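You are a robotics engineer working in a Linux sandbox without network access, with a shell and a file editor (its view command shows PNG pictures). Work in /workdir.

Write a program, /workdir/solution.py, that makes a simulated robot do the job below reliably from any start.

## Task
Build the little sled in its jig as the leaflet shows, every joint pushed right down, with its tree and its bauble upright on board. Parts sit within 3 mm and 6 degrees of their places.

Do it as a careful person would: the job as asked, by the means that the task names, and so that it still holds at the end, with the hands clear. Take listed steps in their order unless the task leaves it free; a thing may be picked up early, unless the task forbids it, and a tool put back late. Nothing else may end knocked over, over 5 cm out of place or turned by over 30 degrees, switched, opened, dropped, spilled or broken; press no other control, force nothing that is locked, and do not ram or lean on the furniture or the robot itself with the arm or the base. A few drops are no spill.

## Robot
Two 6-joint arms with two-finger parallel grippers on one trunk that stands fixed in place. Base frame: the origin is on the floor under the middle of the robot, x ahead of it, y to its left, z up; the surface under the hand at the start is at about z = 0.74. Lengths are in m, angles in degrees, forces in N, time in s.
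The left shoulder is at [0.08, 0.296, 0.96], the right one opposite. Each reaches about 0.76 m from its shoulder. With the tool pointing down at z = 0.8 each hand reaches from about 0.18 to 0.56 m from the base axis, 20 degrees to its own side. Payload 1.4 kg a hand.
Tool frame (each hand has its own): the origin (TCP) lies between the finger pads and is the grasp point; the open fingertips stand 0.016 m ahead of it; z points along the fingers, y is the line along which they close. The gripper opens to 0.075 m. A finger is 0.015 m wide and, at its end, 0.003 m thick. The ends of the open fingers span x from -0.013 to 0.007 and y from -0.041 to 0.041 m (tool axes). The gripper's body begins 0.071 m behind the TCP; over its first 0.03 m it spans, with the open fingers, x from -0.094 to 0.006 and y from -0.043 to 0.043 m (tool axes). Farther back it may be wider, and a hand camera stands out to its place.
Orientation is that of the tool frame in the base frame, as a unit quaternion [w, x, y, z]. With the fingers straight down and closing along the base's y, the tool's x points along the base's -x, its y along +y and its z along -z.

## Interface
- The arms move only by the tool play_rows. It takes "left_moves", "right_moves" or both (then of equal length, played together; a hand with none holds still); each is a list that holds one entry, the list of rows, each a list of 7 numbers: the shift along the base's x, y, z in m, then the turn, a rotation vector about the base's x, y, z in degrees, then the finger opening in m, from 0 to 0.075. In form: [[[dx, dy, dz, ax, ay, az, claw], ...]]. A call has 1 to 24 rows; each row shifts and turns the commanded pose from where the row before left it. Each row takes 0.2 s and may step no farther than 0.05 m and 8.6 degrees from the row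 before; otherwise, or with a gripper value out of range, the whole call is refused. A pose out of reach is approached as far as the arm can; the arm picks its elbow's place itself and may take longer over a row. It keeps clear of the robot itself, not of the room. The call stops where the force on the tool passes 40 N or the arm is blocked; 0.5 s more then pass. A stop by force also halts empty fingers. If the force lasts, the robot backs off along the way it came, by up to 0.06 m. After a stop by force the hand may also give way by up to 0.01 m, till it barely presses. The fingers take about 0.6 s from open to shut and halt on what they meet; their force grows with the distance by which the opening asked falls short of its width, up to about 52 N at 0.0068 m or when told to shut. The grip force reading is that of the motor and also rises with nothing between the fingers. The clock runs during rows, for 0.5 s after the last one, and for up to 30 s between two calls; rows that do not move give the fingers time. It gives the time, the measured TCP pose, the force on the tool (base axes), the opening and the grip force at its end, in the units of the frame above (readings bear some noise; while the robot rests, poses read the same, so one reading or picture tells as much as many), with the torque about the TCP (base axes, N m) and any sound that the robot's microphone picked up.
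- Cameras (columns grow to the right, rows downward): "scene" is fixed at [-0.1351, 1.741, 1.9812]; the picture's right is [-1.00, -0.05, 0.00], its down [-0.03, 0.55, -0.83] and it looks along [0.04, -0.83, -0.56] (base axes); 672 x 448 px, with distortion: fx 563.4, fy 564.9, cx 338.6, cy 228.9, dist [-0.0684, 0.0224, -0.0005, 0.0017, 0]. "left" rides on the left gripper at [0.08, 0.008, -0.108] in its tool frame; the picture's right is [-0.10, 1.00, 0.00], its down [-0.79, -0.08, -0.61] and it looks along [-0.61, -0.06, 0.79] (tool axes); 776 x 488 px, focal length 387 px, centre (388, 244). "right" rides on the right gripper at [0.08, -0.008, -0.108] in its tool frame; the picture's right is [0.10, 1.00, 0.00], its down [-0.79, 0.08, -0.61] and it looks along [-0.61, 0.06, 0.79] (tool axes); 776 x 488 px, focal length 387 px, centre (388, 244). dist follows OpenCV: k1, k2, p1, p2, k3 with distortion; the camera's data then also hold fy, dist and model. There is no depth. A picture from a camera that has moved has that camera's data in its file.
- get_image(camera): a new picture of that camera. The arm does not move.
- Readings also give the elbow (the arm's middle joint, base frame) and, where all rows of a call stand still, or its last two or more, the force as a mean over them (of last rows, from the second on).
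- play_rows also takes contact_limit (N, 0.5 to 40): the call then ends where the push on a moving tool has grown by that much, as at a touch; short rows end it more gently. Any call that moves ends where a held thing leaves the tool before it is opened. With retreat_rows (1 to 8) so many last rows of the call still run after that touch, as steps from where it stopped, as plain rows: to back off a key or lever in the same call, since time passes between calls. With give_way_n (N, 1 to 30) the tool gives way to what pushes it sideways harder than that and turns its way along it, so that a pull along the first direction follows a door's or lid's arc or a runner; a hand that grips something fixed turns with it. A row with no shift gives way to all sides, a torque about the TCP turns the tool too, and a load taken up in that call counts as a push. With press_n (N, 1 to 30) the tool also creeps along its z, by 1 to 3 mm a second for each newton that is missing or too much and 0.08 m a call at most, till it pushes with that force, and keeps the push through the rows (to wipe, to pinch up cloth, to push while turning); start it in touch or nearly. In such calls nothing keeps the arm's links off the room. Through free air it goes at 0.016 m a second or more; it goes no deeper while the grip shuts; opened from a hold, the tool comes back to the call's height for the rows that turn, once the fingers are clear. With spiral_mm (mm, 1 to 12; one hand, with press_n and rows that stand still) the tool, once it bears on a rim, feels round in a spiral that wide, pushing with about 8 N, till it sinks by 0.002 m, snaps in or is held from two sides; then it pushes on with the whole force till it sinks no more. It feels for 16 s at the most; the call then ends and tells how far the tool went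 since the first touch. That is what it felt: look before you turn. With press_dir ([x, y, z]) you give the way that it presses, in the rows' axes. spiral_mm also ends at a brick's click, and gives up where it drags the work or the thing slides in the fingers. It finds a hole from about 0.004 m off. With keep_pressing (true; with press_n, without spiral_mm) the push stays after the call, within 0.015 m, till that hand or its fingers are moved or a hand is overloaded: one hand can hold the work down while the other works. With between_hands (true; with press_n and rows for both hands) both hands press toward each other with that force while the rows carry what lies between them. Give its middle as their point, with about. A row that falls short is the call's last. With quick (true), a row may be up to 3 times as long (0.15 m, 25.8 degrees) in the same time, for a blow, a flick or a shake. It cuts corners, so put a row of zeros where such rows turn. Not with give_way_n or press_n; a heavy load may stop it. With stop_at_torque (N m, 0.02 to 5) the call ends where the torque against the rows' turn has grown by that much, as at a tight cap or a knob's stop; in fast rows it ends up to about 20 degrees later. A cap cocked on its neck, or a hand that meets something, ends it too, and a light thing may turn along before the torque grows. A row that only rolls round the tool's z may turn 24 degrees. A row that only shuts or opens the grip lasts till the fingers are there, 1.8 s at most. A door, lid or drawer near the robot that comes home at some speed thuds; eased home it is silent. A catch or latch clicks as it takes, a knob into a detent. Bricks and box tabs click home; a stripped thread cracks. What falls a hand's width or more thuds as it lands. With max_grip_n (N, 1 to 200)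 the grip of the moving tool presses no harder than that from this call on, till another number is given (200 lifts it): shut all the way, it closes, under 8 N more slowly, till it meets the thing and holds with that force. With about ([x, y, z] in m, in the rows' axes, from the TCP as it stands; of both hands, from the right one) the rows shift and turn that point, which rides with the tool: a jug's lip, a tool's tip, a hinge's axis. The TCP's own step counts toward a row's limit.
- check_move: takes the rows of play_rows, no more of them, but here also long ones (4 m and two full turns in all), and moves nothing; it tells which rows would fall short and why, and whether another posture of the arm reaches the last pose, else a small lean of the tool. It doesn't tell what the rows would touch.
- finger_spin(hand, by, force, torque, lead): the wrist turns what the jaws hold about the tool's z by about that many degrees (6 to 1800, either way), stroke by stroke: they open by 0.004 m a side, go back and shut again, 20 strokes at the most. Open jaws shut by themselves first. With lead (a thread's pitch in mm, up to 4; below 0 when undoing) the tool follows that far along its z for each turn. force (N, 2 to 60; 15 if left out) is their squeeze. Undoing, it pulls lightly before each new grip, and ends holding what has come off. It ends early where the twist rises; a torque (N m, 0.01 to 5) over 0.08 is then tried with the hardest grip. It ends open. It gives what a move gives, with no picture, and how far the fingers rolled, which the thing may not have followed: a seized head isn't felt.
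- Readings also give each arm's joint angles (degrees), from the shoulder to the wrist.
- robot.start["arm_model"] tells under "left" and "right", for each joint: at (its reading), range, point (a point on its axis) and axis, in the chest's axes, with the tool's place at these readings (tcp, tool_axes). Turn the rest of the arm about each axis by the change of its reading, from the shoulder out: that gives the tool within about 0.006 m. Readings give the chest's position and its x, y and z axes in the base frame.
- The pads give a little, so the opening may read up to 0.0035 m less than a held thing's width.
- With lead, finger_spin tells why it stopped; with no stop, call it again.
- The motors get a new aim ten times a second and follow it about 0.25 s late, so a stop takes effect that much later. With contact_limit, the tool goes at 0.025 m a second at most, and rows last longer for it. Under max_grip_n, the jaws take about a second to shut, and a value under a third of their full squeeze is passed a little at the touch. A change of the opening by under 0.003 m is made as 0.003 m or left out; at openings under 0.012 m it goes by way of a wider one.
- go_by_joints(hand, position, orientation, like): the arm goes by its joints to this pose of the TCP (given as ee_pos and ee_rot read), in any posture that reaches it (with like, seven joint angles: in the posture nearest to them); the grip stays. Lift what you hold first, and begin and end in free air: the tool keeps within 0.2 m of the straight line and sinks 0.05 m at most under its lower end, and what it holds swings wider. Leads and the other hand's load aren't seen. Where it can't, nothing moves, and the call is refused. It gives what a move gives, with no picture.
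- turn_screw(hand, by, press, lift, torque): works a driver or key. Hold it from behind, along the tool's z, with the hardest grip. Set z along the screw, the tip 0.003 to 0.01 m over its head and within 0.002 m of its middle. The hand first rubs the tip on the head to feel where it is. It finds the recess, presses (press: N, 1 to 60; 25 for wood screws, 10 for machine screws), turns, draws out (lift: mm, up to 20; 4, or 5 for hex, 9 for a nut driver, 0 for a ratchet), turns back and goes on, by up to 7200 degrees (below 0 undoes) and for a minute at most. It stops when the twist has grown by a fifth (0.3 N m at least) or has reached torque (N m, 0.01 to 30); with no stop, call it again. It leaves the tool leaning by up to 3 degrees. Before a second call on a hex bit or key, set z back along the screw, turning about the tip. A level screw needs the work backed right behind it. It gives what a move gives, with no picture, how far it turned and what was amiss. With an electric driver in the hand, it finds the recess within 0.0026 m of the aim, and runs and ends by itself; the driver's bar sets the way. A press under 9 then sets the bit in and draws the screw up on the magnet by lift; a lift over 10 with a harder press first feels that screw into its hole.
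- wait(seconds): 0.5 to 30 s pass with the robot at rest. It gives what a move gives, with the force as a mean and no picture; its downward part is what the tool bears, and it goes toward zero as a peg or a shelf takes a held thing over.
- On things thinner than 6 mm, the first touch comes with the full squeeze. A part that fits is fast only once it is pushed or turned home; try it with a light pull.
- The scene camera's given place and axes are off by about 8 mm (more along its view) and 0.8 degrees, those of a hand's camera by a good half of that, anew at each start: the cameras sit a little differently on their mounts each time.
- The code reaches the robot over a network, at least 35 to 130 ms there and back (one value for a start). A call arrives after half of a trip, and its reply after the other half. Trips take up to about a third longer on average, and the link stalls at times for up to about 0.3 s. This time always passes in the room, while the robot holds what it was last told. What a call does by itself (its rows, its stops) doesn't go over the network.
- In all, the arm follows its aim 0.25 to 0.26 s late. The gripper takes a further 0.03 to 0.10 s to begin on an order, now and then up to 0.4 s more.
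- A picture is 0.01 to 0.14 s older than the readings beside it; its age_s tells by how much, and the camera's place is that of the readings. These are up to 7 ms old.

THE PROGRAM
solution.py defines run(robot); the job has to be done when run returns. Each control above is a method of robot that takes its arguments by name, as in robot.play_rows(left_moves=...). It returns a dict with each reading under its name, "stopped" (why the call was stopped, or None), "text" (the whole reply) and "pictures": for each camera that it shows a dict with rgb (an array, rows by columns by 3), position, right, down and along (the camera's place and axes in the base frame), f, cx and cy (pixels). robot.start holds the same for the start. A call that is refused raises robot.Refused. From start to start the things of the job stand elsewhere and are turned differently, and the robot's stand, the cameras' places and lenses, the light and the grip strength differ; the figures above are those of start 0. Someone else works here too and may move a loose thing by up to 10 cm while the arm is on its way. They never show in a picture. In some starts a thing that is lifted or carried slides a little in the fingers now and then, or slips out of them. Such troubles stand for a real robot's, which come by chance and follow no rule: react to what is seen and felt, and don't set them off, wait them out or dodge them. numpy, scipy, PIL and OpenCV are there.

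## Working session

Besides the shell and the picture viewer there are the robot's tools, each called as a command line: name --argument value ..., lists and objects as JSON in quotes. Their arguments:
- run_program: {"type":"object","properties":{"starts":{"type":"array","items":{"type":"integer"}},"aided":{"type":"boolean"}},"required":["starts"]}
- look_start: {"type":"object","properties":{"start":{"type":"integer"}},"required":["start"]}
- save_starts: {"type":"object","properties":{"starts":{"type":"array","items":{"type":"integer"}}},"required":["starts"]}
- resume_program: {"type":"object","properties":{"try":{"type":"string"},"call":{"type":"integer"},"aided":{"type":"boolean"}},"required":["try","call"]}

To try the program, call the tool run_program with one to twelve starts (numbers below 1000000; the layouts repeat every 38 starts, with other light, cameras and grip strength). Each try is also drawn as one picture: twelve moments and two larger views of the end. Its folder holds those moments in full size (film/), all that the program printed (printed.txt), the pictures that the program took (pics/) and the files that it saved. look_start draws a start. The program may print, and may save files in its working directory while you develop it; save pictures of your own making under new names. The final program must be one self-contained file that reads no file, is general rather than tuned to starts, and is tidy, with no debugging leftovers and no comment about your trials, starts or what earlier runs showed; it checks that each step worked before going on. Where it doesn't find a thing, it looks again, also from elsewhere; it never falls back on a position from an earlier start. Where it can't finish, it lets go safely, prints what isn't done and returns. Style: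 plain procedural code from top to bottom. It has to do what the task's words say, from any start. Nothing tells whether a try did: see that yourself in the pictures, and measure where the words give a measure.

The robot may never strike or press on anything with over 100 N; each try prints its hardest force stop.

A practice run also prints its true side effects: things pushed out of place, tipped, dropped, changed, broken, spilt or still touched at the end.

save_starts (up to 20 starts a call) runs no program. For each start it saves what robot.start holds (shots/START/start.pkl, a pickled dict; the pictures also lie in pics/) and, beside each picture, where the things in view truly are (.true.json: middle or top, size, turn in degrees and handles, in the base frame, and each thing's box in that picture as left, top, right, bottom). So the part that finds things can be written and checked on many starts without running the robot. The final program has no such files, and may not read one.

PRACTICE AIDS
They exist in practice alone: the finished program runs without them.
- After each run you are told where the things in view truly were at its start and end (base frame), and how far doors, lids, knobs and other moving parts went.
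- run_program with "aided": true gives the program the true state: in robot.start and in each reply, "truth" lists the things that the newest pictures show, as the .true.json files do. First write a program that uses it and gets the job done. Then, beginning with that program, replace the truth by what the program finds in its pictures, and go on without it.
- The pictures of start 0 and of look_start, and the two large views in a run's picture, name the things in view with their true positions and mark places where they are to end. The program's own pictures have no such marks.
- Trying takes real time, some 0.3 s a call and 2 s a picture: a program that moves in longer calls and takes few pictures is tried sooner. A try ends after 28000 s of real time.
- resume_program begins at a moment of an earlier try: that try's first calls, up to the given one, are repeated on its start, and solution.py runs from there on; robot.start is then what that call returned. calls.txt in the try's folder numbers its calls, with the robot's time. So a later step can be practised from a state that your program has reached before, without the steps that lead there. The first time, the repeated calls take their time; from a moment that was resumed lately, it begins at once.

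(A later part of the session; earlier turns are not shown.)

View /workdir/pics/m1.png

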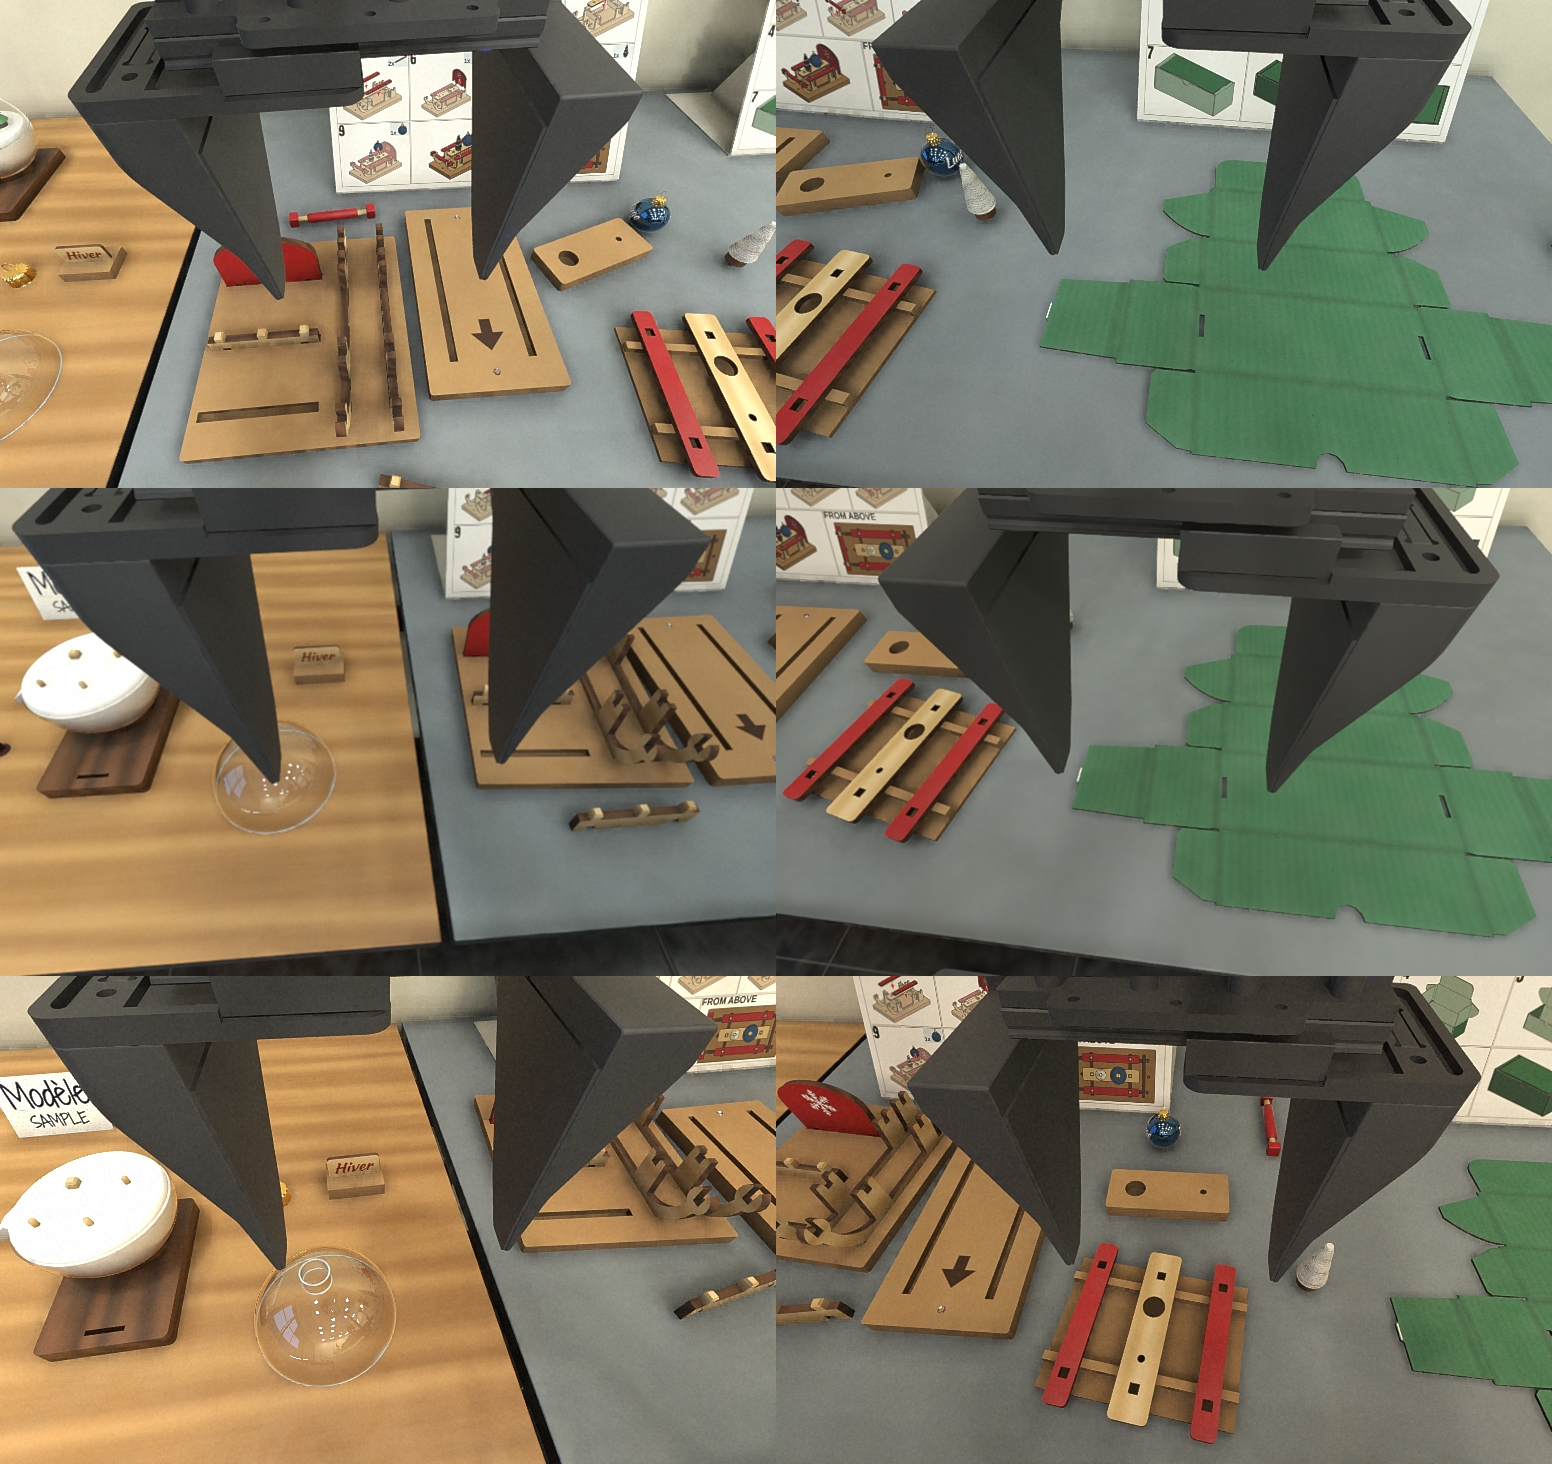

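View /workdir/pics/m2.png

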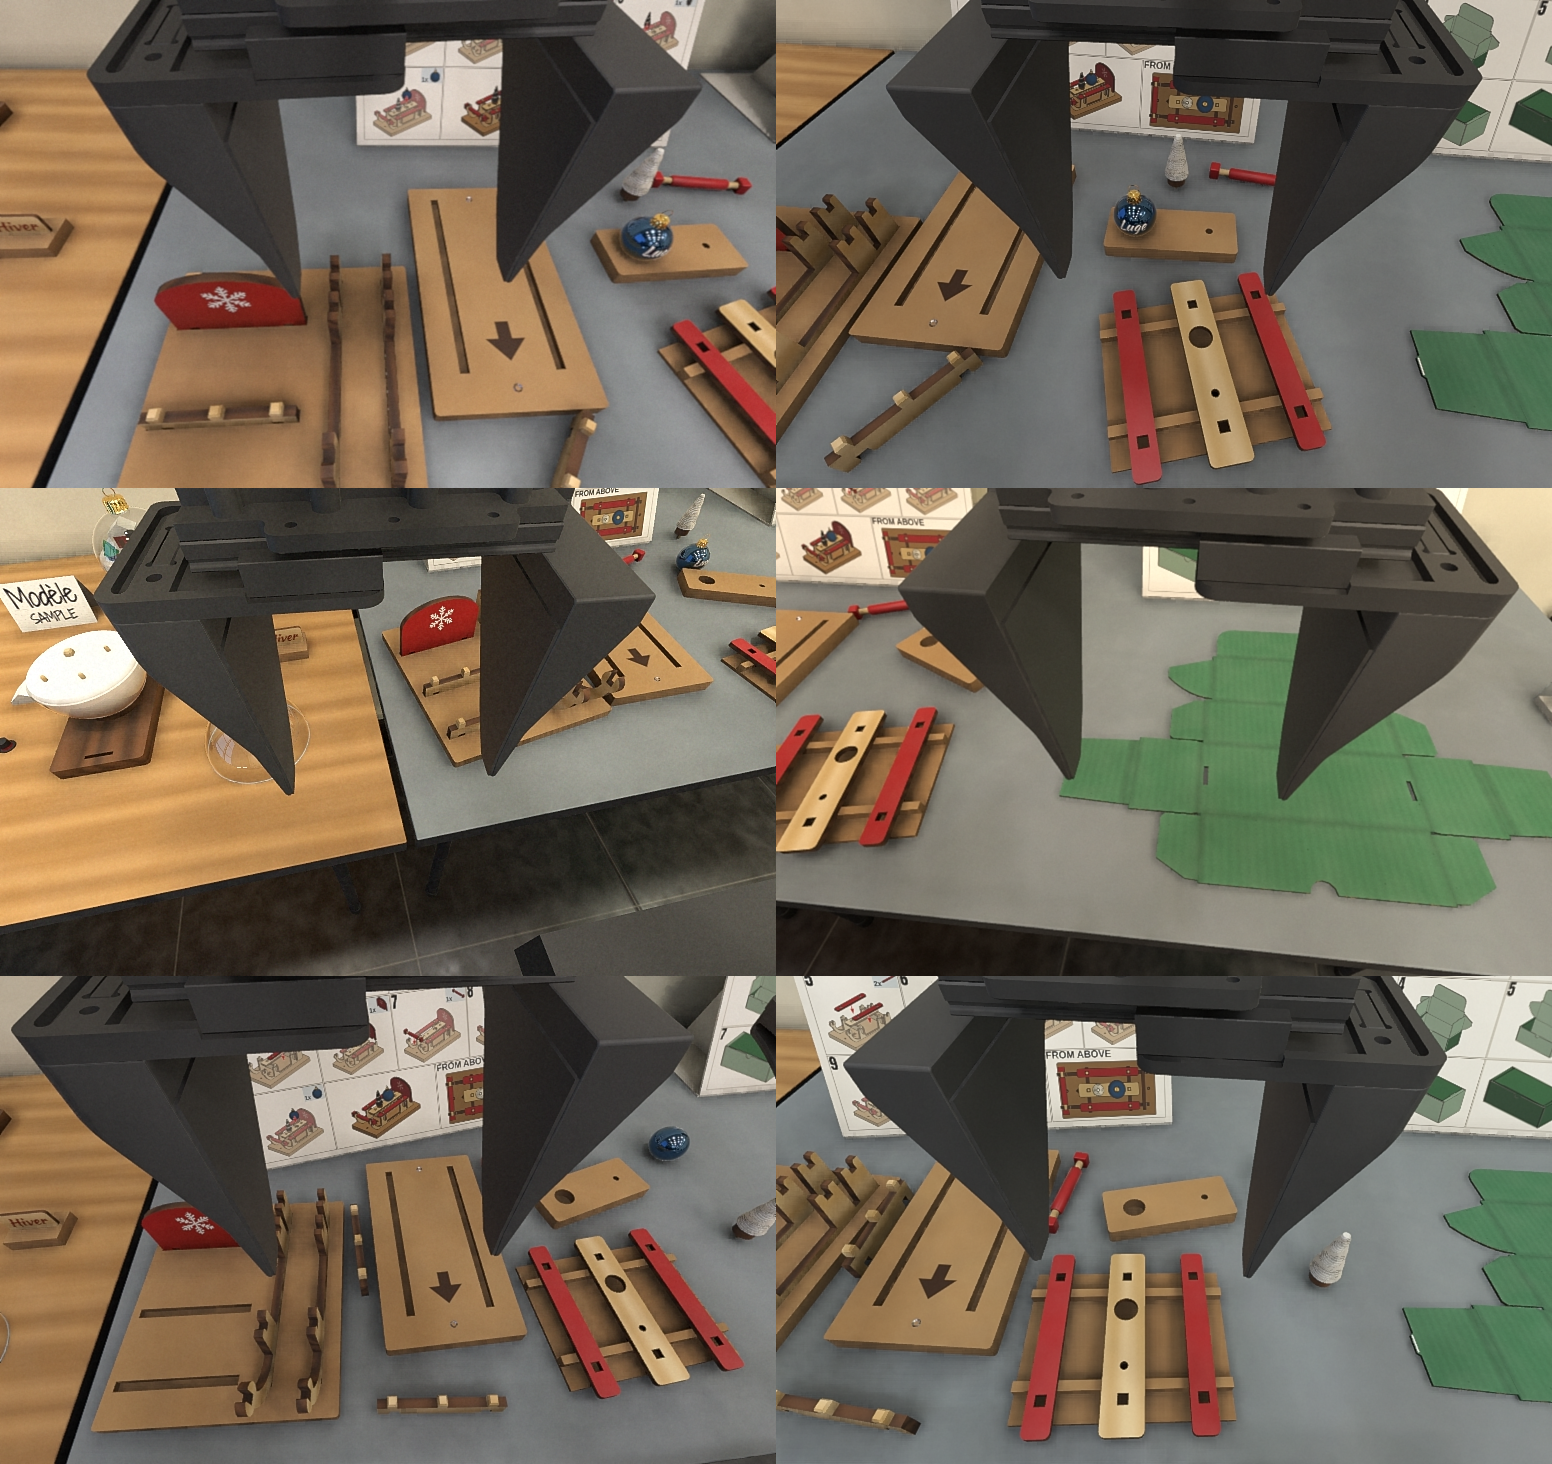

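```bash
cd /workdir; cat > tab2.py <<'E'
import json,collections
D=collections.defaultdict(list)
for s in range(38):
    th={}
    for c in ('scene','left','right'):
        for t in json.load(open(f'shots/{s}/pics/000_{c}.true.json'))['things']:
            if 'mailer' in t['name']: continue
            th[(t['name'],tuple(t.get('centre',t.get('top',[0]))))]=t
    for k,t in th.items(): D[t['name']].append((s,t))
for n,l in D.items():
    print(n,len(l), l[0][1].get('size'))
for n in ('cross bearer','tow bar','small bauble','mini yarn tree','backrest','wide slat','ornament rack'):
    print(n)
    print('; '.join(f"{s}:{t['centre'][0]:.2f},{t['centre'][1]:.2f},{t['centre'][2]:.3f} y{t['yaw']:.0f} t{t['tilt']}" for s,t in D[n]))
E
python3 tab2.py
```

```text
sled runner 76 [0.008, 0.23, 0.067]
cross bearer 75 [0.11, 0.008, 0.032]
backrest 38 [0.11, 0.008, 0.08]
narrow slat 76 [0.02, 0.155, 0.006]
wide slat 38 [0.032, 0.155, 0.006]
tow bar 38 [0.116, 0.016, 0.016]
small bauble 38 [0.045, 0.045, 0.064]
mini yarn tree 38 [0.028, 0.028, 0.075]
slotted rack 16 [0.211, 0.241, 0.011]
slat rest 13 [0.17, 0.13, 0.013]
ornament rack 12 [0.138, 0.058, 0.016]
clear dome 8 [0.122, 0.122, 0.074]
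name board 2 [0.054, 0.004, 0.036]
slotted block 1 [0.06, 0.04, 0.015]
big bauble cap 1 [0.027, 0.027, 0.031]
leaflet 1 [0.42, 0.193, 0.265]
cross bearer
0:0.33,0.13,0.756 y-152 t0; 0:0.65,0.28,0.756 y66 t0; 1:0.54,0.22,0.756 y-65 t0; 1:0.23,0.10,0.756 y26 t0; 2:0.26,0.20,0.756 y-107 t0; 2:0.41,0.36,0.760 y-89 t0; 3:0.31,0.25,0.756 y91 t0; 3:0.46,0.31,0.760 y-94 t0; 4:0.47,0.42,0.756 y-147 t0; 4:0.67,0.22,0.756 y-82 t0; 5:0.35,0.23,0.756 y99 t0; 5:0.52,0.32,0.760 y-95 t0; 6:0.29,0.07,0.756 y144 t0; 6:0.35,0.31,0.760 y-90 t0; 7:0.39,0.36,0.760 y-81 t0; 7:0.46,0.37,0.760 y-81 t0; 8:0.29,0.21,0.756 y-174 t0; 8:0.34,0.47,0.756 y24 t0; 9:0.29,0.11,0.756 y84 t0; 9:0.47,0.17,0.756 y-178 t0; 10:0.28,0.33,0.744 y94 t90; 10:0.42,0.31,0.760 y-97 t0; 11:0.25,0.27,0.756 y-176 t0; 11:0.39,0.44,0.760 y-90 t0; 12:0.39,0.42,0.756 y179 t0; 12:0.50,0.32,0.760 y-100 t0; 13:0.46,0.45,0.756 y3 t0; 13:0.40,0.35,0.760 y-91 t0; 14:0.36,0.30,0.756 y104 t0; 14:0.39,0.11,0.756 y-158 t0; 15:0.27,0.32,0.756 y-101 t0; 15:0.62,0.33,0.756 y-64 t0; 16:0.30,0.09,0.756 y134 t0; 16:0.53,0.21,0.756 y8 t0; 17:0.30,0.19,0.756 y98 t0; 17:0.46,0.32,0.760 y-81 t0; 18:0.28,0.30,0.756 y-51 t0; 18:0.62,0.31,0.756 y82 t0; 19:0.56,0.32,0.756 y-73 t0; 19:0.32,0.41,0.760 y-80 t0; 20:0.27,0.25,0.756 y82 t0; 20:0.61,0.24,0.756 y-52 t0; 21:0.46,0.46,0.756 y177 t0; 21:0.57,0.30,0.756 y-97 t0; 22:0.33,0.14,0.756 y8 t0; 22:0.64,0.28,0.756 y-96 t0; 23:0.40,0.46,0.756 y-170 t0; 23:0.56,0.24,0.756 y39 t0; 24:0.29,0.20,0.756 y55 t0; 24:0.29,0.31,0.756 y33 t0; 25:0.23,0.22,0.756 y76 t0; 25:0.32,0.47,0.756 y25 t0; 26:0.33,0.40,0.760 y-83 t0; 26:0.60,0.28,0.756 y90 t0; 27:0.30,0.31,0.760 y-84 t0; 27:0.37,0.32,0.760 y-84 t0; 28:0.27,0.33,0.756 y-113 t0; 28:0.49,0.17,0.756 y-173 t0; 29:0.40,0.43,0.760 y-90 t0; 29:0.25,0.45,0.756 y137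 t0; 30:0.34,0.33,0.760 y-88 t0; 31:0.48,0.04,0.756 y53 t0; 31:0.63,-0.10,0.760 y-144 t0; 32:0.64,0.18,0.756 y62 t0; 32:0.44,0.42,0.756 y180 t0; 33:0.25,0.24,0.756 y-85 t0; 33:0.49,0.27,0.756 y0 t0; 34:0.27,0.25,0.756 y-59 t0; 34:0.61,0.19,0.756 y79 t0; 35:0.29,0.13,0.756 y123 t0; 35:0.45,0.31,0.760 y-87 t0; 36:0.35,0.46,0.756 y-142 t0; 36:0.67,0.18,0.756 y-105 t0; 37:0.54,0.31,0.756 y-90 t0; 37:0.22,0.20,0.756 y-102 t0
tow bar
0:0.67,-0.06,0.748 y-69 t0; 1:0.57,-0.18,0.748 y-63 t0; 2:0.60,0.30,0.748 y-85 t0; 3:0.58,-0.18,0.748 y94 t0; 4:0.68,-0.22,0.748 y-89 t0; 5:0.66,-0.25,0.748 y180 t0; 6:0.60,-0.21,0.748 y82 t0; 7:0.67,0.02,0.748 y112 t0; 8:0.58,0.15,0.748 y63 t0; 9:0.53,-0.01,0.748 y-8 t0; 10:0.43,-0.30,0.748 y-177 t0; 11:0.24,0.12,0.748 y160 t0; 12:0.67,0.07,0.748 y68 t0; 13:0.56,-0.13,0.748 y77 t0; 14:0.69,-0.19,0.748 y94 t0; 15:0.63,-0.25,0.748 y50 t0; 16:0.62,0.02,0.748 y88 t0; 17:0.60,0.02,0.748 y-102 t0; 18:0.68,-0.19,0.748 y56 t0; 19:0.65,-0.07,0.748 y-163 t0; 20:0.51,0.04,0.748 y9 t0; 21:0.64,-0.08,0.748 y118 t0; 22:0.58,-0.01,0.748 y16 t0; 23:0.52,-0.18,0.748 y-123 t0; 24:0.60,0.10,0.748 y87 t0; 25:0.55,-0.02,0.748 y-77 t0; 26:0.62,-0.06,0.748 y-90 t0; 27:0.56,0.00,0.748 y65 t0; 28:0.60,-0.05,0.748 y-173 t0; 29:0.55,0.09,0.748 y-103 t0; 30:0.55,-0.13,0.748 y-97 t0; 31:0.45,-0.61,0.748 y-59 t0; 32:0.62,0.01,0.748 y-69 t0; 33:0.35,-0.18,0.748 y17 t0; 34:0.66,-0.19,0.748 y28 t0; 35:0.60,0.07,0.748 y92 t0; 36:0.70,-0.12,0.748 y-128 t0; 37:0.52,-0.22,0.748 y24 t0
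small bauble
0:0.63,-0.08,0.772 y40 t0; 1:0.59,-0.06,0.772 y120 t0; 2:0.55,-0.12,0.772 y165 t0; 3:0.64,-0.16,0.772 y156 t0; 4:0.66,-0.14,0.772 y2 t0; 5:0.62,-0.11,0.772 y11 t0; 6:0.49,-0.08,0.784 y-88 t0; 7:0.64,-0.08,0.772 y93 t0; 8:0.58,0.08,0.772 y-85 t0; 9:0.57,-0.26,0.758 y-132 t121; 10:0.62,-0.01,0.772 y28 t0; 11:0.51,0.07,0.772 y-128 t0; 12:0.65,-0.07,0.772 y-44 t0; 13:0.60,-0.01,0.758 y-1 t121; 14:0.62,0.00,0.786 y16 t7; 15:0.61,-0.10,0.772 y-132 t0; 16:0.59,-0.10,0.772 y43 t0; 17:0.59,-0.09,0.772 y126 t0; 18:0.62,-0.22,0.772 y11 t0; 19:0.47,0.08,0.772 y-69 t0; 20:0.62,-0.04,0.772 y-145 t0; 21:0.59,0.03,0.772 y34 t0; 22:0.60,-0.13,0.772 y-57 t0; 23:0.47,0.03,0.784 y-92 t0; 24:0.61,-0.02,0.772 y104 t0; 25:0.60,0.01,0.761 y-105 t97; 26:0.60,0.09,0.757 y-19 t123; 27:0.56,-0.10,0.772 y-6 t0; 28:0.52,-0.07,0.772 y20 t0; 29:0.54,-0.04,0.772 y-89 t0; 30:0.63,-0.16,0.758 y23 t119; 31:0.45,-0.46,0.772 y-106 t0; 32:0.57,-0.02,0.772 y37 t0; 33:0.57,0.01,0.772 y-29 t0; 34:0.62,-0.03,0.757 y-64 t122; 35:0.59,-0.13,0.772 y46 t0; 36:0.48,0.01,0.772 y-6 t0; 37:0.47,0.05,0.770 y177 t34
mini yarn tree
0:0.57,-0.21,0.750 y5 t101; 1:0.48,-0.26,0.750 y160 t101; 2:0.48,-0.20,0.777 y122 t0; 3:0.58,-0.27,0.777 y8 t0; 4:0.60,-0.26,0.750 y8 t101; 5:0.42,-0.26,0.777 y-12 t0; 6:0.58,-0.12,0.777 y-55 t0; 7:0.74,-0.14,0.777 y12 t0; 8:0.44,-0.23,0.777 y161 t0; 9:0.43,-0.27,0.777 y157 t0; 10:0.61,-0.10,0.777 y29 t0; 11:0.51,-0.12,0.777 y-104 t0; 12:0.66,-0.21,0.777 y154 t0; 13:0.49,-0.18,0.777 y-161 t0; 14:0.52,-0.27,0.777 y-15 t0; 15:0.41,-0.27,0.777 y3 t0; 16:0.53,-0.17,0.777 y-89 t0; 17:0.49,-0.27,0.777 y76 t0; 18:0.39,-0.27,0.777 y-176 t0; 19:0.57,-0.04,0.750 y-108 t101; 20:0.65,-0.14,0.777 y70 t0; 21:0.56,-0.14,0.777 y-165 t0; 22:0.67,-0.07,0.777 y-150 t0; 23:0.35,-0.17,0.777 y-5 t0; 24:0.66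,-0.20,0.777 y-66 t0; 25:0.54,-0.10,0.750 y86 t101; 26:0.55,-0.12,0.777 y-44 t0; 27:0.52,-0.17,0.777 y-106 t0; 28:0.61,-0.10,0.777 y-74 t0; 29:0.54,-0.11,0.777 y173 t0; 30:0.51,-0.23,0.777 y32 t0; 31:0.40,-0.52,0.777 y-162 t0; 32:0.63,-0.21,0.777 y-34 t0; 33:0.59,-0.09,0.777 y-93 t0; 34:0.52,-0.11,0.783 y-79 t0; 35:0.51,-0.23,0.777 y-11 t0; 36:0.56,-0.10,0.777 y-115 t0; 37:0.52,-0.15,0.777 y115 t0
backrest
0:0.52,0.38,0.784 y-87 t0; 1:0.42,0.33,0.784 y-85 t0; 2:0.49,0.36,0.784 y-89 t0; 3:0.54,0.30,0.784 y-94 t0; 4:0.55,0.33,0.784 y-82 t0; 5:0.60,0.31,0.784 y-95 t0; 6:0.43,0.31,0.784 y-90 t0; 7:0.54,0.38,0.784 y-81 t0; 8:0.46,0.38,0.784 y-90 t0; 9:0.49,0.33,0.784 y-94 t0; 10:0.50,0.30,0.784 y-97 t0; 11:0.47,0.44,0.784 y-90 t0; 12:0.57,0.30,0.784 y-100 t0; 13:0.48,0.35,0.784 y-91 t0; 14:0.63,0.32,0.784 y-87 t0; 15:0.53,0.31,0.784 y-89 t0; 16:0.52,0.39,0.784 y-88 t0; 17:0.54,0.34,0.784 y-81 t0; 18:0.53,0.33,0.784 y-94 t0; 19:0.40,0.42,0.784 y-80 t0; 20:0.49,0.39,0.784 y-89 t0; 21:0.46,0.36,0.784 y-85 t0; 22:0.53,0.34,0.784 y-90 t0; 23:0.45,0.35,0.784 y-94 t0; 24:0.55,0.33,0.784 y-91 t0; 25:0.48,0.36,0.784 y-86 t0; 26:0.48,0.42,0.784 y-83 t0; 27:0.45,0.33,0.784 y-84 t0; 28:0.51,0.33,0.784 y-90 t0; 29:0.55,0.43,0.784 y-90 t0; 30:0.49,0.33,0.784 y-88 t0; 31:0.68,-0.16,0.784 y-144 t0; 32:0.52,0.31,0.784 y-93 t0; 33:0.47,0.43,0.784 y-89 t0; 34:0.51,0.33,0.784 y-90 t0; 35:0.53,0.32,0.784 y-87 t0; 36:0.54,0.38,0.784 y-89 t0; 37:0.45,0.38,0.784 y-87 t0
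wide slat
0:0.44,-0.11,0.756 y-96 t0; 1:0.33,-0.13,0.756 y-76 t0; 2:0.33,-0.09,0.756 y-98 t0; 3:0.38,-0.17,0.756 y-103 t0; 4:0.40,-0.09,0.756 y-86 t0; 5:0.36,-0.11,0.756 y-98 t0; 6:0.35,-0.16,0.756 y-74 t0; 7:0.39,-0.09,0.756 y-80 t0; 8:0.29,-0.03,0.756 y-89 t0; 9:0.36,-0.09,0.756 y-86 t0; 10:0.36,-0.13,0.756 y-61 t0; 11:0.29,-0.05,0.756 y-90 t0; 12:0.40,-0.15,0.756 y-73 t0; 13:0.31,-0.07,0.756 y-96 t0; 14:0.43,-0.14,0.756 y-86 t0; 15:0.37,-0.14,0.756 y-82 t0; 16:0.37,-0.12,0.756 y-69 t0; 17:0.36,-0.12,0.756 y-100 t0; 18:0.34,-0.09,0.756 y-83 t0; 19:0.30,-0.05,0.756 y-89 t0; 20:0.37,-0.10,0.756 y-76 t0; 21:0.36,-0.06,0.756 y-91 t0; 22:0.41,-0.16,0.756 y-77 t0; 23:0.30,-0.04,0.756 y-98 t0; 24:0.36,-0.15,0.756 y-88 t0; 25:0.31,-0.09,0.756 y-91 t0; 26:0.34,-0.00,0.756 y-85 t0; 27:0.31,-0.11,0.756 y-82 t0; 28:0.36,-0.13,0.756 y-87 t0; 29:0.34,-0.03,0.756 y-85 t0; 30:0.29,-0.15,0.756 y-108 t0; 31:0.30,-0.33,0.756 y-134 t0; 32:0.34,-0.10,0.756 y-105 t0; 33:0.31,0.01,0.756 y-80 t0; 34:0.35,-0.13,0.756 y-64 t0; 35:0.35,-0.11,0.756 y-82 t0; 36:0.41,-0.11,0.756 y-81 t0; 37:0.30,-0.11,0.756 y-102 t0
ornament rack
1:0.48,-0.14,0.748 y-91 t0; 6:0.50,-0.12,0.748 y-88 t0; 9:0.51,-0.12,0.748 y-74 t0; 11:0.44,0.01,0.748 y-111 t0; 18:0.52,-0.12,0.748 y-90 t0; 23:0.46,-0.01,0.748 y-92 t0; 27:0.47,-0.12,0.748 y-90 t0; 29:0.47,-0.02,0.748 y-90 t0; 31:0.35,-0.45,0.748 y-135 t0; 32:0.50,-0.06,0.748 y-100 t0; 33:0.47,-0.02,0.748 y-90 t0; 37:0.45,-0.06,0.748 y-93 t0
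```

```bash
cd /workdir; mkdir -p dev; grep -l leaflet shots/*/pics/*.true.json; python3 - <<'E'
import json,glob
for f in glob.glob('/workdir/shots/*/pics/*.true.json'):
    for t in json.load(open(f))['things']:
        if t['name']=='leaflet': print(f,t)
E
cat > dev/lib0.py <<'E'
import numpy as np, pickle, time
from scipy.spatial.transform import Rotation as Rot
DOWN=np.array([[-1.,0,0],[0,1,0],[0,0,-1]])
def Rq(q): return Rot.from_quat([q[1],q[2],q[3],q[0]]).as_matrix()
def rv(v): return Rot.from_rotvec(np.radians(v)).as_matrix()
def orient(yaw=0,pitch=0,roll=0):
    return rv([0,0,yaw])@rv([0,-pitch,0])@rv([roll,0,0])@DOWN
S={}
LOG=[]
def init(robot):
    S['robot']=robot; S['r']=robot.start
    for h in('left','right'):
        S[h]=dict(p=np.array(robot.start[h+'_ee_pos']),R=Rq(robot.start[h+'_ee_rot']),w=0.075)
def note(kind,r,**kw):
    S['r']={**S['r'],**r}
    LOG.append(dict(kind=kind,r=r,cmd={h:dict(S[h]) for h in('left','right')},**kw))
def meas(h): return np.array(S['r'][h+'_ee_pos']),Rq(S['r'][h+'_ee_rot'])
def move(h,p=None,R=None,w=None,step=0.04,astep=8,hold=0,**kw):
    c=S[h]
    p=c['p'] if p is None else np.array(p,float); R=c['R'] if R is None else R; w=c['w'] if w is None else w
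    d=p-c['p']; a=np.degrees(Rot.from_matrix(R@c['R'].T).as_rotvec())
    n=max(1,int(np.ceil(max(np.linalg.norm(d)/step,np.linalg.norm(a)/astep))))
    rows=[[*(d/n),*(a/n),w]]*n+[[0,0,0,0,0,0,w]]*hold
    rows=[[float(x) for x in r] for r in rows]
    for i in range(0,len(rows),24):
        r=S['robot'].play_rows(**{h+'_moves':[rows[i:i+24]]},**kw)
        if r['stopped']: break
    c.update(p=p,R=R,w=w); note('move',r,hand=h)
    mp,mR=meas(h)
    print(h,'cmd',np.round(p,4),'err',np.round((mp-p)*1000,1),np.round(np.degrees(Rot.from_matrix(mR@R.T).as_rotvec()),2),'F',r[h+'_contact_force'],'w',r[h+'_width'],r[h+'_finger_force'],'t',r['time_s'],r['stopped'])
    return r
def look(h):
    r=S['robot'].get_image(camera=h); note('look',r,hand=h); return r
def dump(name='log.pkl'): pickle.dump(LOG,open(name,'wb'))
E
cat dev/lib0.py > solution.py; cat >> solution.py <<'E'
def run(robot):
    init(robot)
    r=move('left',[0.45,0.2,1.05],orient(0,40)); print(r['text']); print(r.keys())
    r=look('left'); print(r['text']); print(r.keys()); print(r.get('truth'))
    move('left',[0.6,0.2,1.0],orient(0,55)); look('left')
    move('left',[0.62,0.12,1.0],orient(0,60)); look('left')
    move('left',[0.62,0.02,1.0],orient(0,60)); look('left')
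    move('left',[0.62,0.02,1.1],orient(0,60)); look('left')
    move('left',[0.62,0.12,1.1],orient(0,60)); look('left')
    move('left',[0.62,0.22,1.1],orient(0,60)); look('left')
    move('left',[0.45,0.1,1.05],orient(0,0)); look('left')
    move('left',[0.45,0.1,1.05],orient(0,20)); look('left')
    dump()
E
```

```text
shots/11/pics/000_left.true.json
shots/11/pics/000_right.true.json
shots/11/pics/000_scene.true.json
/workdir/shots/11/pics/000_scene.true.json {'name': 'leaflet', 'centre': [0.678, 0.201, 0.873], 'size': [0.42, 0.193, 0.265], 'yaw': -94.0, 'tilt': 0, 'foot_top_z': [0.74, 1.005], 'box': [24, 156, 162, 289]}
/workdir/shots/11/pics/000_right.true.json {'name': 'leaflet', 'centre': [0.678, 0.201, 0.873], 'size': [0.42, 0.193, 0.265], 'yaw': -94.0, 'tilt': 0, 'foot_top_z': [0.74, 1.005], 'box': [354, 321, 701, 488]}
/workdir/shots/11/pics/000_left.true.json {'name': 'leaflet', 'centre': [0.678, 0.201, 0.873], 'size': [0.42, 0.193, 0.265], 'yaw': -94.0, 'tilt': 0, 'foot_top_z': [0.74, 1.005], 'box': [129, 290, 530, 488]}
```

run_program --starts '[0]' --aided true

```text
start 0: the program ran to its end; ended at 12 s after 18 calls; force stops 0; side effects: none; picture: runs/004_start0/film.png
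truly, at the start (base frame, m): sled runner middle [0.454, 0.29, 0.778], turned -87.0 degrees; sled runner middle [0.457, 0.245, 0.778], turned -87.0 degrees; cross bearer middle [0.328, 0.129, 0.756], turned -152.0 degrees; cross bearer middle [0.649, 0.284, 0.756], turned 66.0 degrees; backrest middle [0.524, 0.376, 0.784], turned -87.0 degrees; narrow slat middle [0.444, -0.049, 0.756], turned -96.0 degrees; narrow slat middle [0.431, -0.169, 0.756], turned -96.0 degrees; wide slat middle [0.438, -0.109, 0.756], turned -96.0 degrees; tow bar middle [0.672, -0.061, 0.748], turned -69.0 degrees; small bauble middle [0.634, -0.077, 0.772], turned 40.0 degrees; mini yarn tree middle [0.567, -0.213, 0.75], turned 5.0 degrees; green mailer left front ear middle [0.355, -0.413, 0.741], turned to -0.0 degrees (shut 90.0, open 0.0); green mailer front wall middle [0.353, -0.53, 0.741], turned to -0.0 degrees (shut 90.0, open 0.0); slotted rack middle [0.462, 0.331, 0.745], turned -87.0 degrees; green mailer left outer wall middle [0.425, -0.395, 0.741], turned to -0.0 degrees (shut 90.0, open 0.0); green mailer left wall top middle [0.425, -0.36, 0.741], turned to -0.0 degrees (shut 90.0, open 0.0)
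truly, at the end (base frame, m): sled runner middle [0.454, 0.29, 0.778], turned -87.0 degrees; sled runner middle [0.457, 0.245, 0.778], turned -87.0 degrees; cross bearer middle [0.328, 0.129, 0.756], turned -152.0 degrees; cross bearer middle [0.649, 0.284, 0.756], turned 66.0 degrees; backrest middle [0.524, 0.376, 0.784], turned -87.0 degrees; narrow slat middle [0.444, -0.049, 0.756], turned -96.0 degrees; narrow slat middle [0.431, -0.169, 0.756], turned -96.0 degrees; wide slat middle [0.438, -0.109, 0.756], turned -96.0 degrees; tow bar middle [0.672, -0.061, 0.748], turned -69.0 degrees; small bauble middle [0.634, -0.077, 0.772], turned 40.0 degrees; mini yarn tree middle [0.567, -0.213, 0.75], turned 5.0 degrees; green mailer left front ear middle [0.355, -0.413, 0.741], turned to -0.0 degrees (shut 90.0, open 0.0); green mailer front wall middle [0.353, -0.53, 0.741], turned to -0.0 degrees (shut 90.0, open 0.0); green mailer left outer wall middle [0.425, -0.395, 0.741], turned to -0.0 degrees (shut 90.0, open 0.0); green mailer left wall top middle [0.425, -0.36, 0.741], turned to -0.0 degrees (shut 90.0, open 0.0); green mailer middle [0.425, -0.53, 0.741], turned -90.0 degrees
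truly, parts that move: green mailer left front ear turns from 90 (shut) to 0 (open) degrees: -0 at the start, -0 to -0 on the way, -0 at the end; green mailer front wall turns from 90 (shut) to 0 (open) degrees: -0 at the start, -0 to -0 on the way, -0 at the end; green mailer left outer wall turns from 90 (shut) to 0 (open) degrees: -0 at the start, -0 to -0 on the way, -0 at the end; green mailer left wall top turns from 90 (shut) to 0 (open) degrees: -0 at the start, -0 to -0 on the way, -0 at the end
ize': [0.02, 0.155, 0.006], 'yaw': -96.0, 'tilt': 0, 'foot_top_z': [0.753, 0.759]}, {'name': 'wide slat', 'centre': [0.438, -0.109, 0.756], 'size': [0.032, 0.155, 0.006], 'yaw': -96.0, 'tilt': 0, 'foot_top_z': [0.753, 0.759]}, {'name': 'tow bar', 'centre': [0.672, -0.061, 0.748], 'size': [0.116, 0.016, 0.016], 'yaw': -69.0, 'tilt': 0, 'foot_top_z': [0.74, 0.756]}, {'name': 'small bauble', 'centre': [0.634, -0.077, 0.772], 'size': [0.045, 0.045, 0.064], 'yaw': 40.0, 'tilt': 0, 'foot_top_z': [0.74, 0.804]}, {'name': 'mini yarn tree', 'centre': [0.567, -0.213, 0.75], 'size': [0.028, 0.028, 0.075], 'yaw': 5.0, 'tilt': 101, 'foot_top_z': [0.727, 0.773]}, {'name': 'green mailer left front ear', 'centre': [0.355, -0.413, 0.741], 'handles': [[0.358, -0.402, 0.741]], 'moves': 'turns', 'axis': [1.0, 0.0, 0.0], 'pivot': [0.352, -0.43, 0.741], 'now': -0.0, 'shut_open': [90.0, 0.0]}, {'name': 'green mailer front wall', 'centre': [0.353, -0.53, 0.741], 'moves': 'turns', 'axis': [0.0, 1.0, 0.0], 'pivot': [0.385, -0.53, 0.741], 'now': -0.0, 'shut_open': [90.0, 0.0]}, {'name': 'green mailer left outer wall', 'centre': [0.425, -0.395, 0.741], 'moves': 'turns', 'axis': [1.0, 0.0, 0.0], 'pivot': [0.425, -0.427, 0.741], 'now': -0.0, 'shut_open': [90.0, 0.0]}, {'name': 'green mailer left wall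 top', 'centre': [0.425, -0.36, 0.741], 'moves': 'turns', 'axis': [1.0, 0.0, 0.0], 'pivot': [0.425, -0.364, 0.741], 'now': -0.0, 'shut_open': [90.0, 0.0]}, {'name': 'green mailer', 'centre': [0.425, -0.53, 0.741], 'size': [0.206, 0.081, 0.003], 'yaw': -90.0, 'tilt': 0, 'foot_top_z': [0.74, 0.743]}]
left cmd [0.6 0.2 1. ] err [-1.9 -1.1 -0.6] [-0.05  0.23  0.1 ] F [-4.0, 0.4, -1.5] w 0.0749 0.0 t 3.2 None
left cmd [0.62 0.12 1.  ] err [-1.6  0.8  1. ] [ 0.37  0.1  -0.18] F [-4.1, 2.9, -0.3] w 0.0749 0.1 t 4.4 None
left cmd [0.62 0.02 1.  ] err [-0.7  0.7  2.6] [ 0.21 -0.1  -0.14] F [-6.1, 4.3, -2.0] w 0.0749 0.0 t 5.6 None
left cmd [0.62 0.02 1.1 ] err [ -1.1   0.9 -28.9] [ 0.23 -0.   -0.4 ] F [-1.1, 0.3, 0.1] w 0.0749 0.0 t 6.8 None
left cmd [0.62 0.12 1.1 ] err [ -0.3  -0.7 -33.1] [0.14 0.25 0.21] F [5.3, -2.4, 0.8] w 0.0749 0.0 t 8.2 None
left cmd [0.62 0.22 1.1 ] err [ -1.4  -0.9 -32.3] [0.04 0.25 0.16] F [2.4, -0.1, 1.3] w 0.0749 0.0 t 9.4 None
left cmd [0.45 0.1  1.05] err [ 70.1  47.8 -10. ] [  0.   -24.96  -0.23] F [2.4, -0.5, 1.2] w 0.0749 0.0 t 11.1 None
left cmd [0.45 0.1  1.05] err [ 66.6  48.2 -14.9] [-1.100e-01 -2.333e+01 -2.000e-02] F [3.0, -1.3, 1.5] w 0.0749 0.0 t 12.3 None
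```

```bash
cd /workdir/runs/004_start0; ls -R . | head -80; cut -c1-400 printed.txt | head -60; cat calls.txt | cut -c1-200
```

```text
.:
calls.txt
film
film.png
log.pkl
pics
printed.txt
solution.py

./film:
00_0s.png
01_0s.png
02_6s.png
03_6s.png
04_6s.png
05_6s.png
06_11s.png
07_11s.png
08_11s.png
09_11s.png
10_12s.png
11_12s.png

./pics:
000_left.json
000_left.png
000_right.json
000_right.png
000_scene.json
000_scene.png
002_left.json
002_left.png
004_left.json
004_left.png
006_left.json
006_left.png
009_left.json
009_left.png
011_left.json
011_left.png
013_left.json
013_left.png
015_left.json
015_left.png
018_left.json
018_left.png
020_left.json
020_left.png
left cmd [0.45 0.2  1.05] err [-0.5  0.1 -0.2] [-0.29  0.23  0.14] F [-2.1, 0.5, -1.9] w 0.0749 0.0 t 1.8 None
time_s: 1.8
left_ee_pos: [0.4495, 0.2001, 1.0498]
left_ee_rot: [0.34, -0.002, 0.94, -0.002]
left_contact_force: [-2.1, 0.5, -1.9]
left_torque: [-0.05, -0.03, -0.02]
left_width: 0.0749
left_finger_force: 0.0
left_joint angles: [17.4, 3.7, 0.0, 90.9, 46.9, 100.8, 13.8]
left_elbow: [0.0949, 0.2891, 1.2231]
right_ee_pos: [0.2851, -0.4305, 1.0111]
right_ee_rot: [0.003, 0.0, 1.0, -0.005]
right_contact_force: [0.4, 0.1, 0.0]
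right_torque: [0.02, -0.01, 0.03]
right_width: 0.0749
right_finger_force: 0.1
right_joint angles: [-25.7, 5.7, 0.0, 91.5, 82.3, 90.4, -25.6]
right_elbow: [0.102, -0.3202, 1.2231]
left joints allow a turn about the tool's z of: [130.0, -100.0]
chest position: [-0.0, -0.0001, 0.96]
chest axes: [[1.0, 0.0, 0.0], [0.0, 1.0, 0.0], [0.0, 0.0, 1.0]]
dict_keys(['stopped', 'text', 'time_s', 'left_ee_pos', 'left_ee_rot', 'left_contact_force', 'left_torque', 'left_width', 'left_finger_force', 'left_joint angles', 'left_elbow', 'right_ee_pos', 'right_ee_rot', 'right_contact_force', 'right_torque', 'right_width', 'right_finger_force', 'right_joint angles', 'right_elbow', "left joints allow a turn about the tool's z of", 'chest position', 'chest axe
taken
dict_keys(['stopped', 'text', 'taken', 'truth', 'pictures'])
[{'name': 'sled runner', 'centre': [0.454, 0.29, 0.778], 'size': [0.008, 0.23, 0.067], 'yaw': -87.0, 'tilt': 0, 'foot_top_z': [0.744, 0.811]}, {'name': 'sled runner', 'centre': [0.457, 0.245, 0.778], 'size': [0.008, 0.23, 0.067], 'yaw': -87.0, 'tilt': 0, 'foot_top_z': [0.744, 0.811]}, {'name': 'cross bearer', 'centre': [0.328, 0.129, 0.756], 'size': [0.11, 0.008, 0.032], 'yaw': -152.0, 'tilt': 0, 
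left cmd [0.6 0.2 1. ] err [-1.9 -1.1 -0.6] [-0.05  0.23  0.1 ] F [-4.0, 0.4, -1.5] w 0.0749 0.0 t 3.2 None
left cmd [0.62 0.12 1.  ] err [-1.6  0.8  1. ] [ 0.37  0.1  -0.18] F [-4.1, 2.9, -0.3] w 0.0749 0.1 t 4.4 None
left cmd [0.62 0.02 1.  ] err [-0.7  0.7  2.6] [ 0.21 -0.1  -0.14] F [-6.1, 4.3, -2.0] w 0.0749 0.0 t 5.6 None
left cmd [0.62 0.02 1.1 ] err [ -1.1   0.9 -28.9] [ 0.23 -0.   -0.4 ] F [-1.1, 0.3, 0.1] w 0.0749 0.0 t 6.8 None
left cmd [0.62 0.12 1.1 ] err [ -0.3  -0.7 -33.1] [0.14 0.25 0.21] F [5.3, -2.4, 0.8] w 0.0749 0.0 t 8.2 None
left cmd [0.62 0.22 1.1 ] err [ -1.4  -0.9 -32.3] [0.04 0.25 0.16] F [2.4, -0.1, 1.3] w 0.0749 0.0 t 9.4 None
left cmd [0.45 0.1  1.05] err [ 70.1  47.8 -10. ] [  0.   -24.96  -0.23] F [2.4, -0.5, 1.2] w 0.0749 0.0 t 11.1 None
left cmd [0.45 0.1  1.05] err [ 66.6  48.2 -14.9] [-1.100e-01 -2.333e+01 -2.000e-02] F [3.0, -1.3, 1.5] w 0.0749 0.0 t 12.3 None
1 1.8 s play_rows
2 1.8 s get_image
3 3.2 s play_rows
4 3.2 s get_image
5 4.4 s play_rows
6 4.5 s get_image
7 5.6 s play_rows
8 5.7 s get_image
9 6.8 s play_rows
10 6.9 s get_image
11 8.2 s play_rows
12 8.2 s get_image
13 9.4 s play_rows
14 9.4 s get_image
15 11.1 s play_rows
16 11.1 s get_image
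17 12.3 s play_rows
18 12.3 s get_image
```

View /workdir/runs/004_start0/film.png

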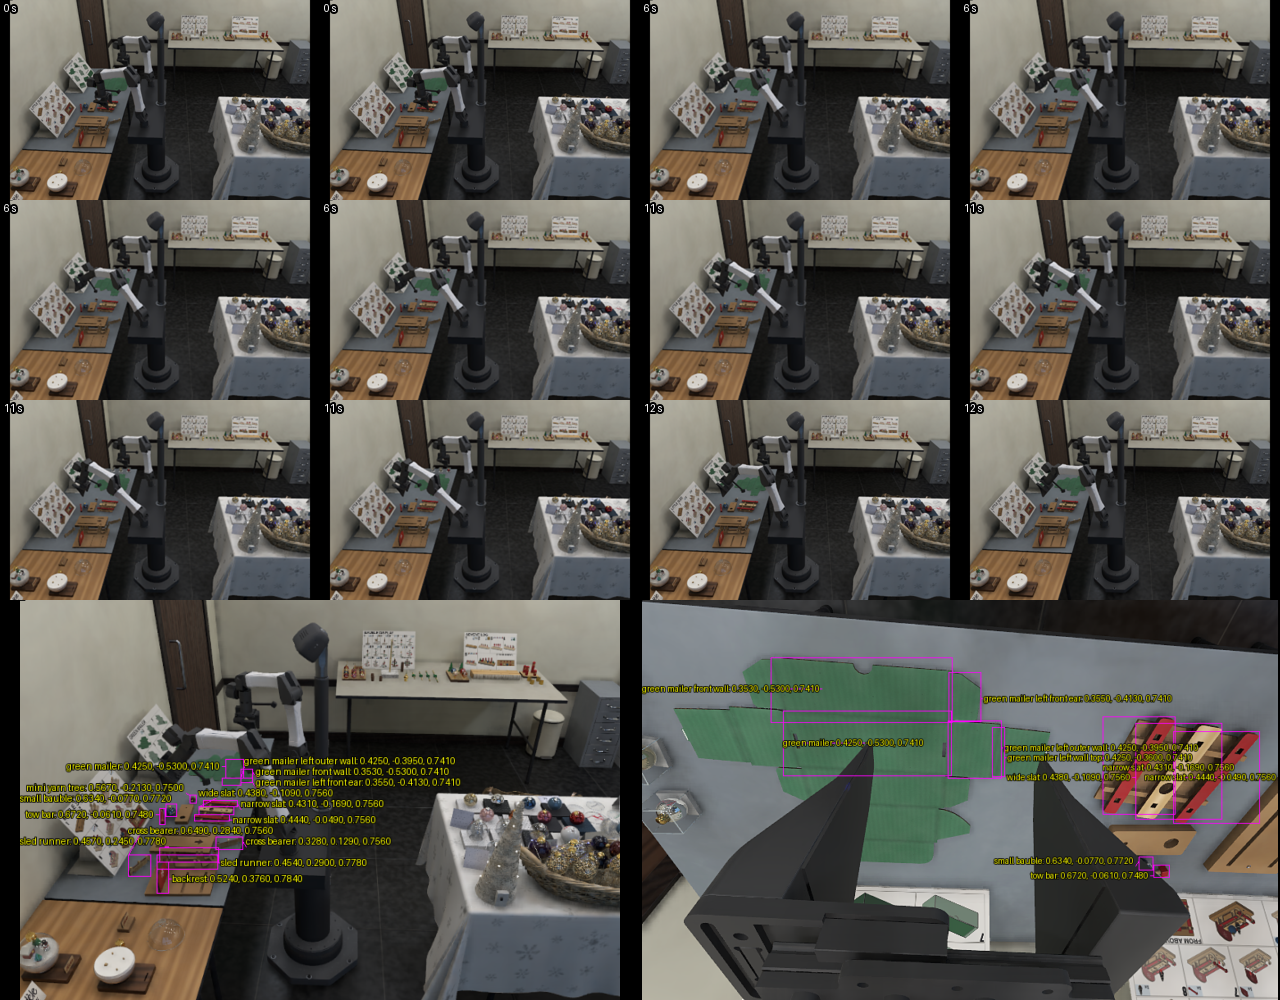

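```bash
cd /workdir; python3 - <<'E'
import cv2,numpy as np
d='runs/004_start0/pics/'
ims=[cv2.rotate(cv2.imread(d+f'{n:03d}_left.png'),cv2.ROTATE_180) for n in (2,4,6,9,11,13,15,18)]
cv2.imwrite('pics/m1.png',np.vstack([np.hstack(ims[i:i+2]) for i in (0,2,4,6)]))
E
```

```text
(no output)
```

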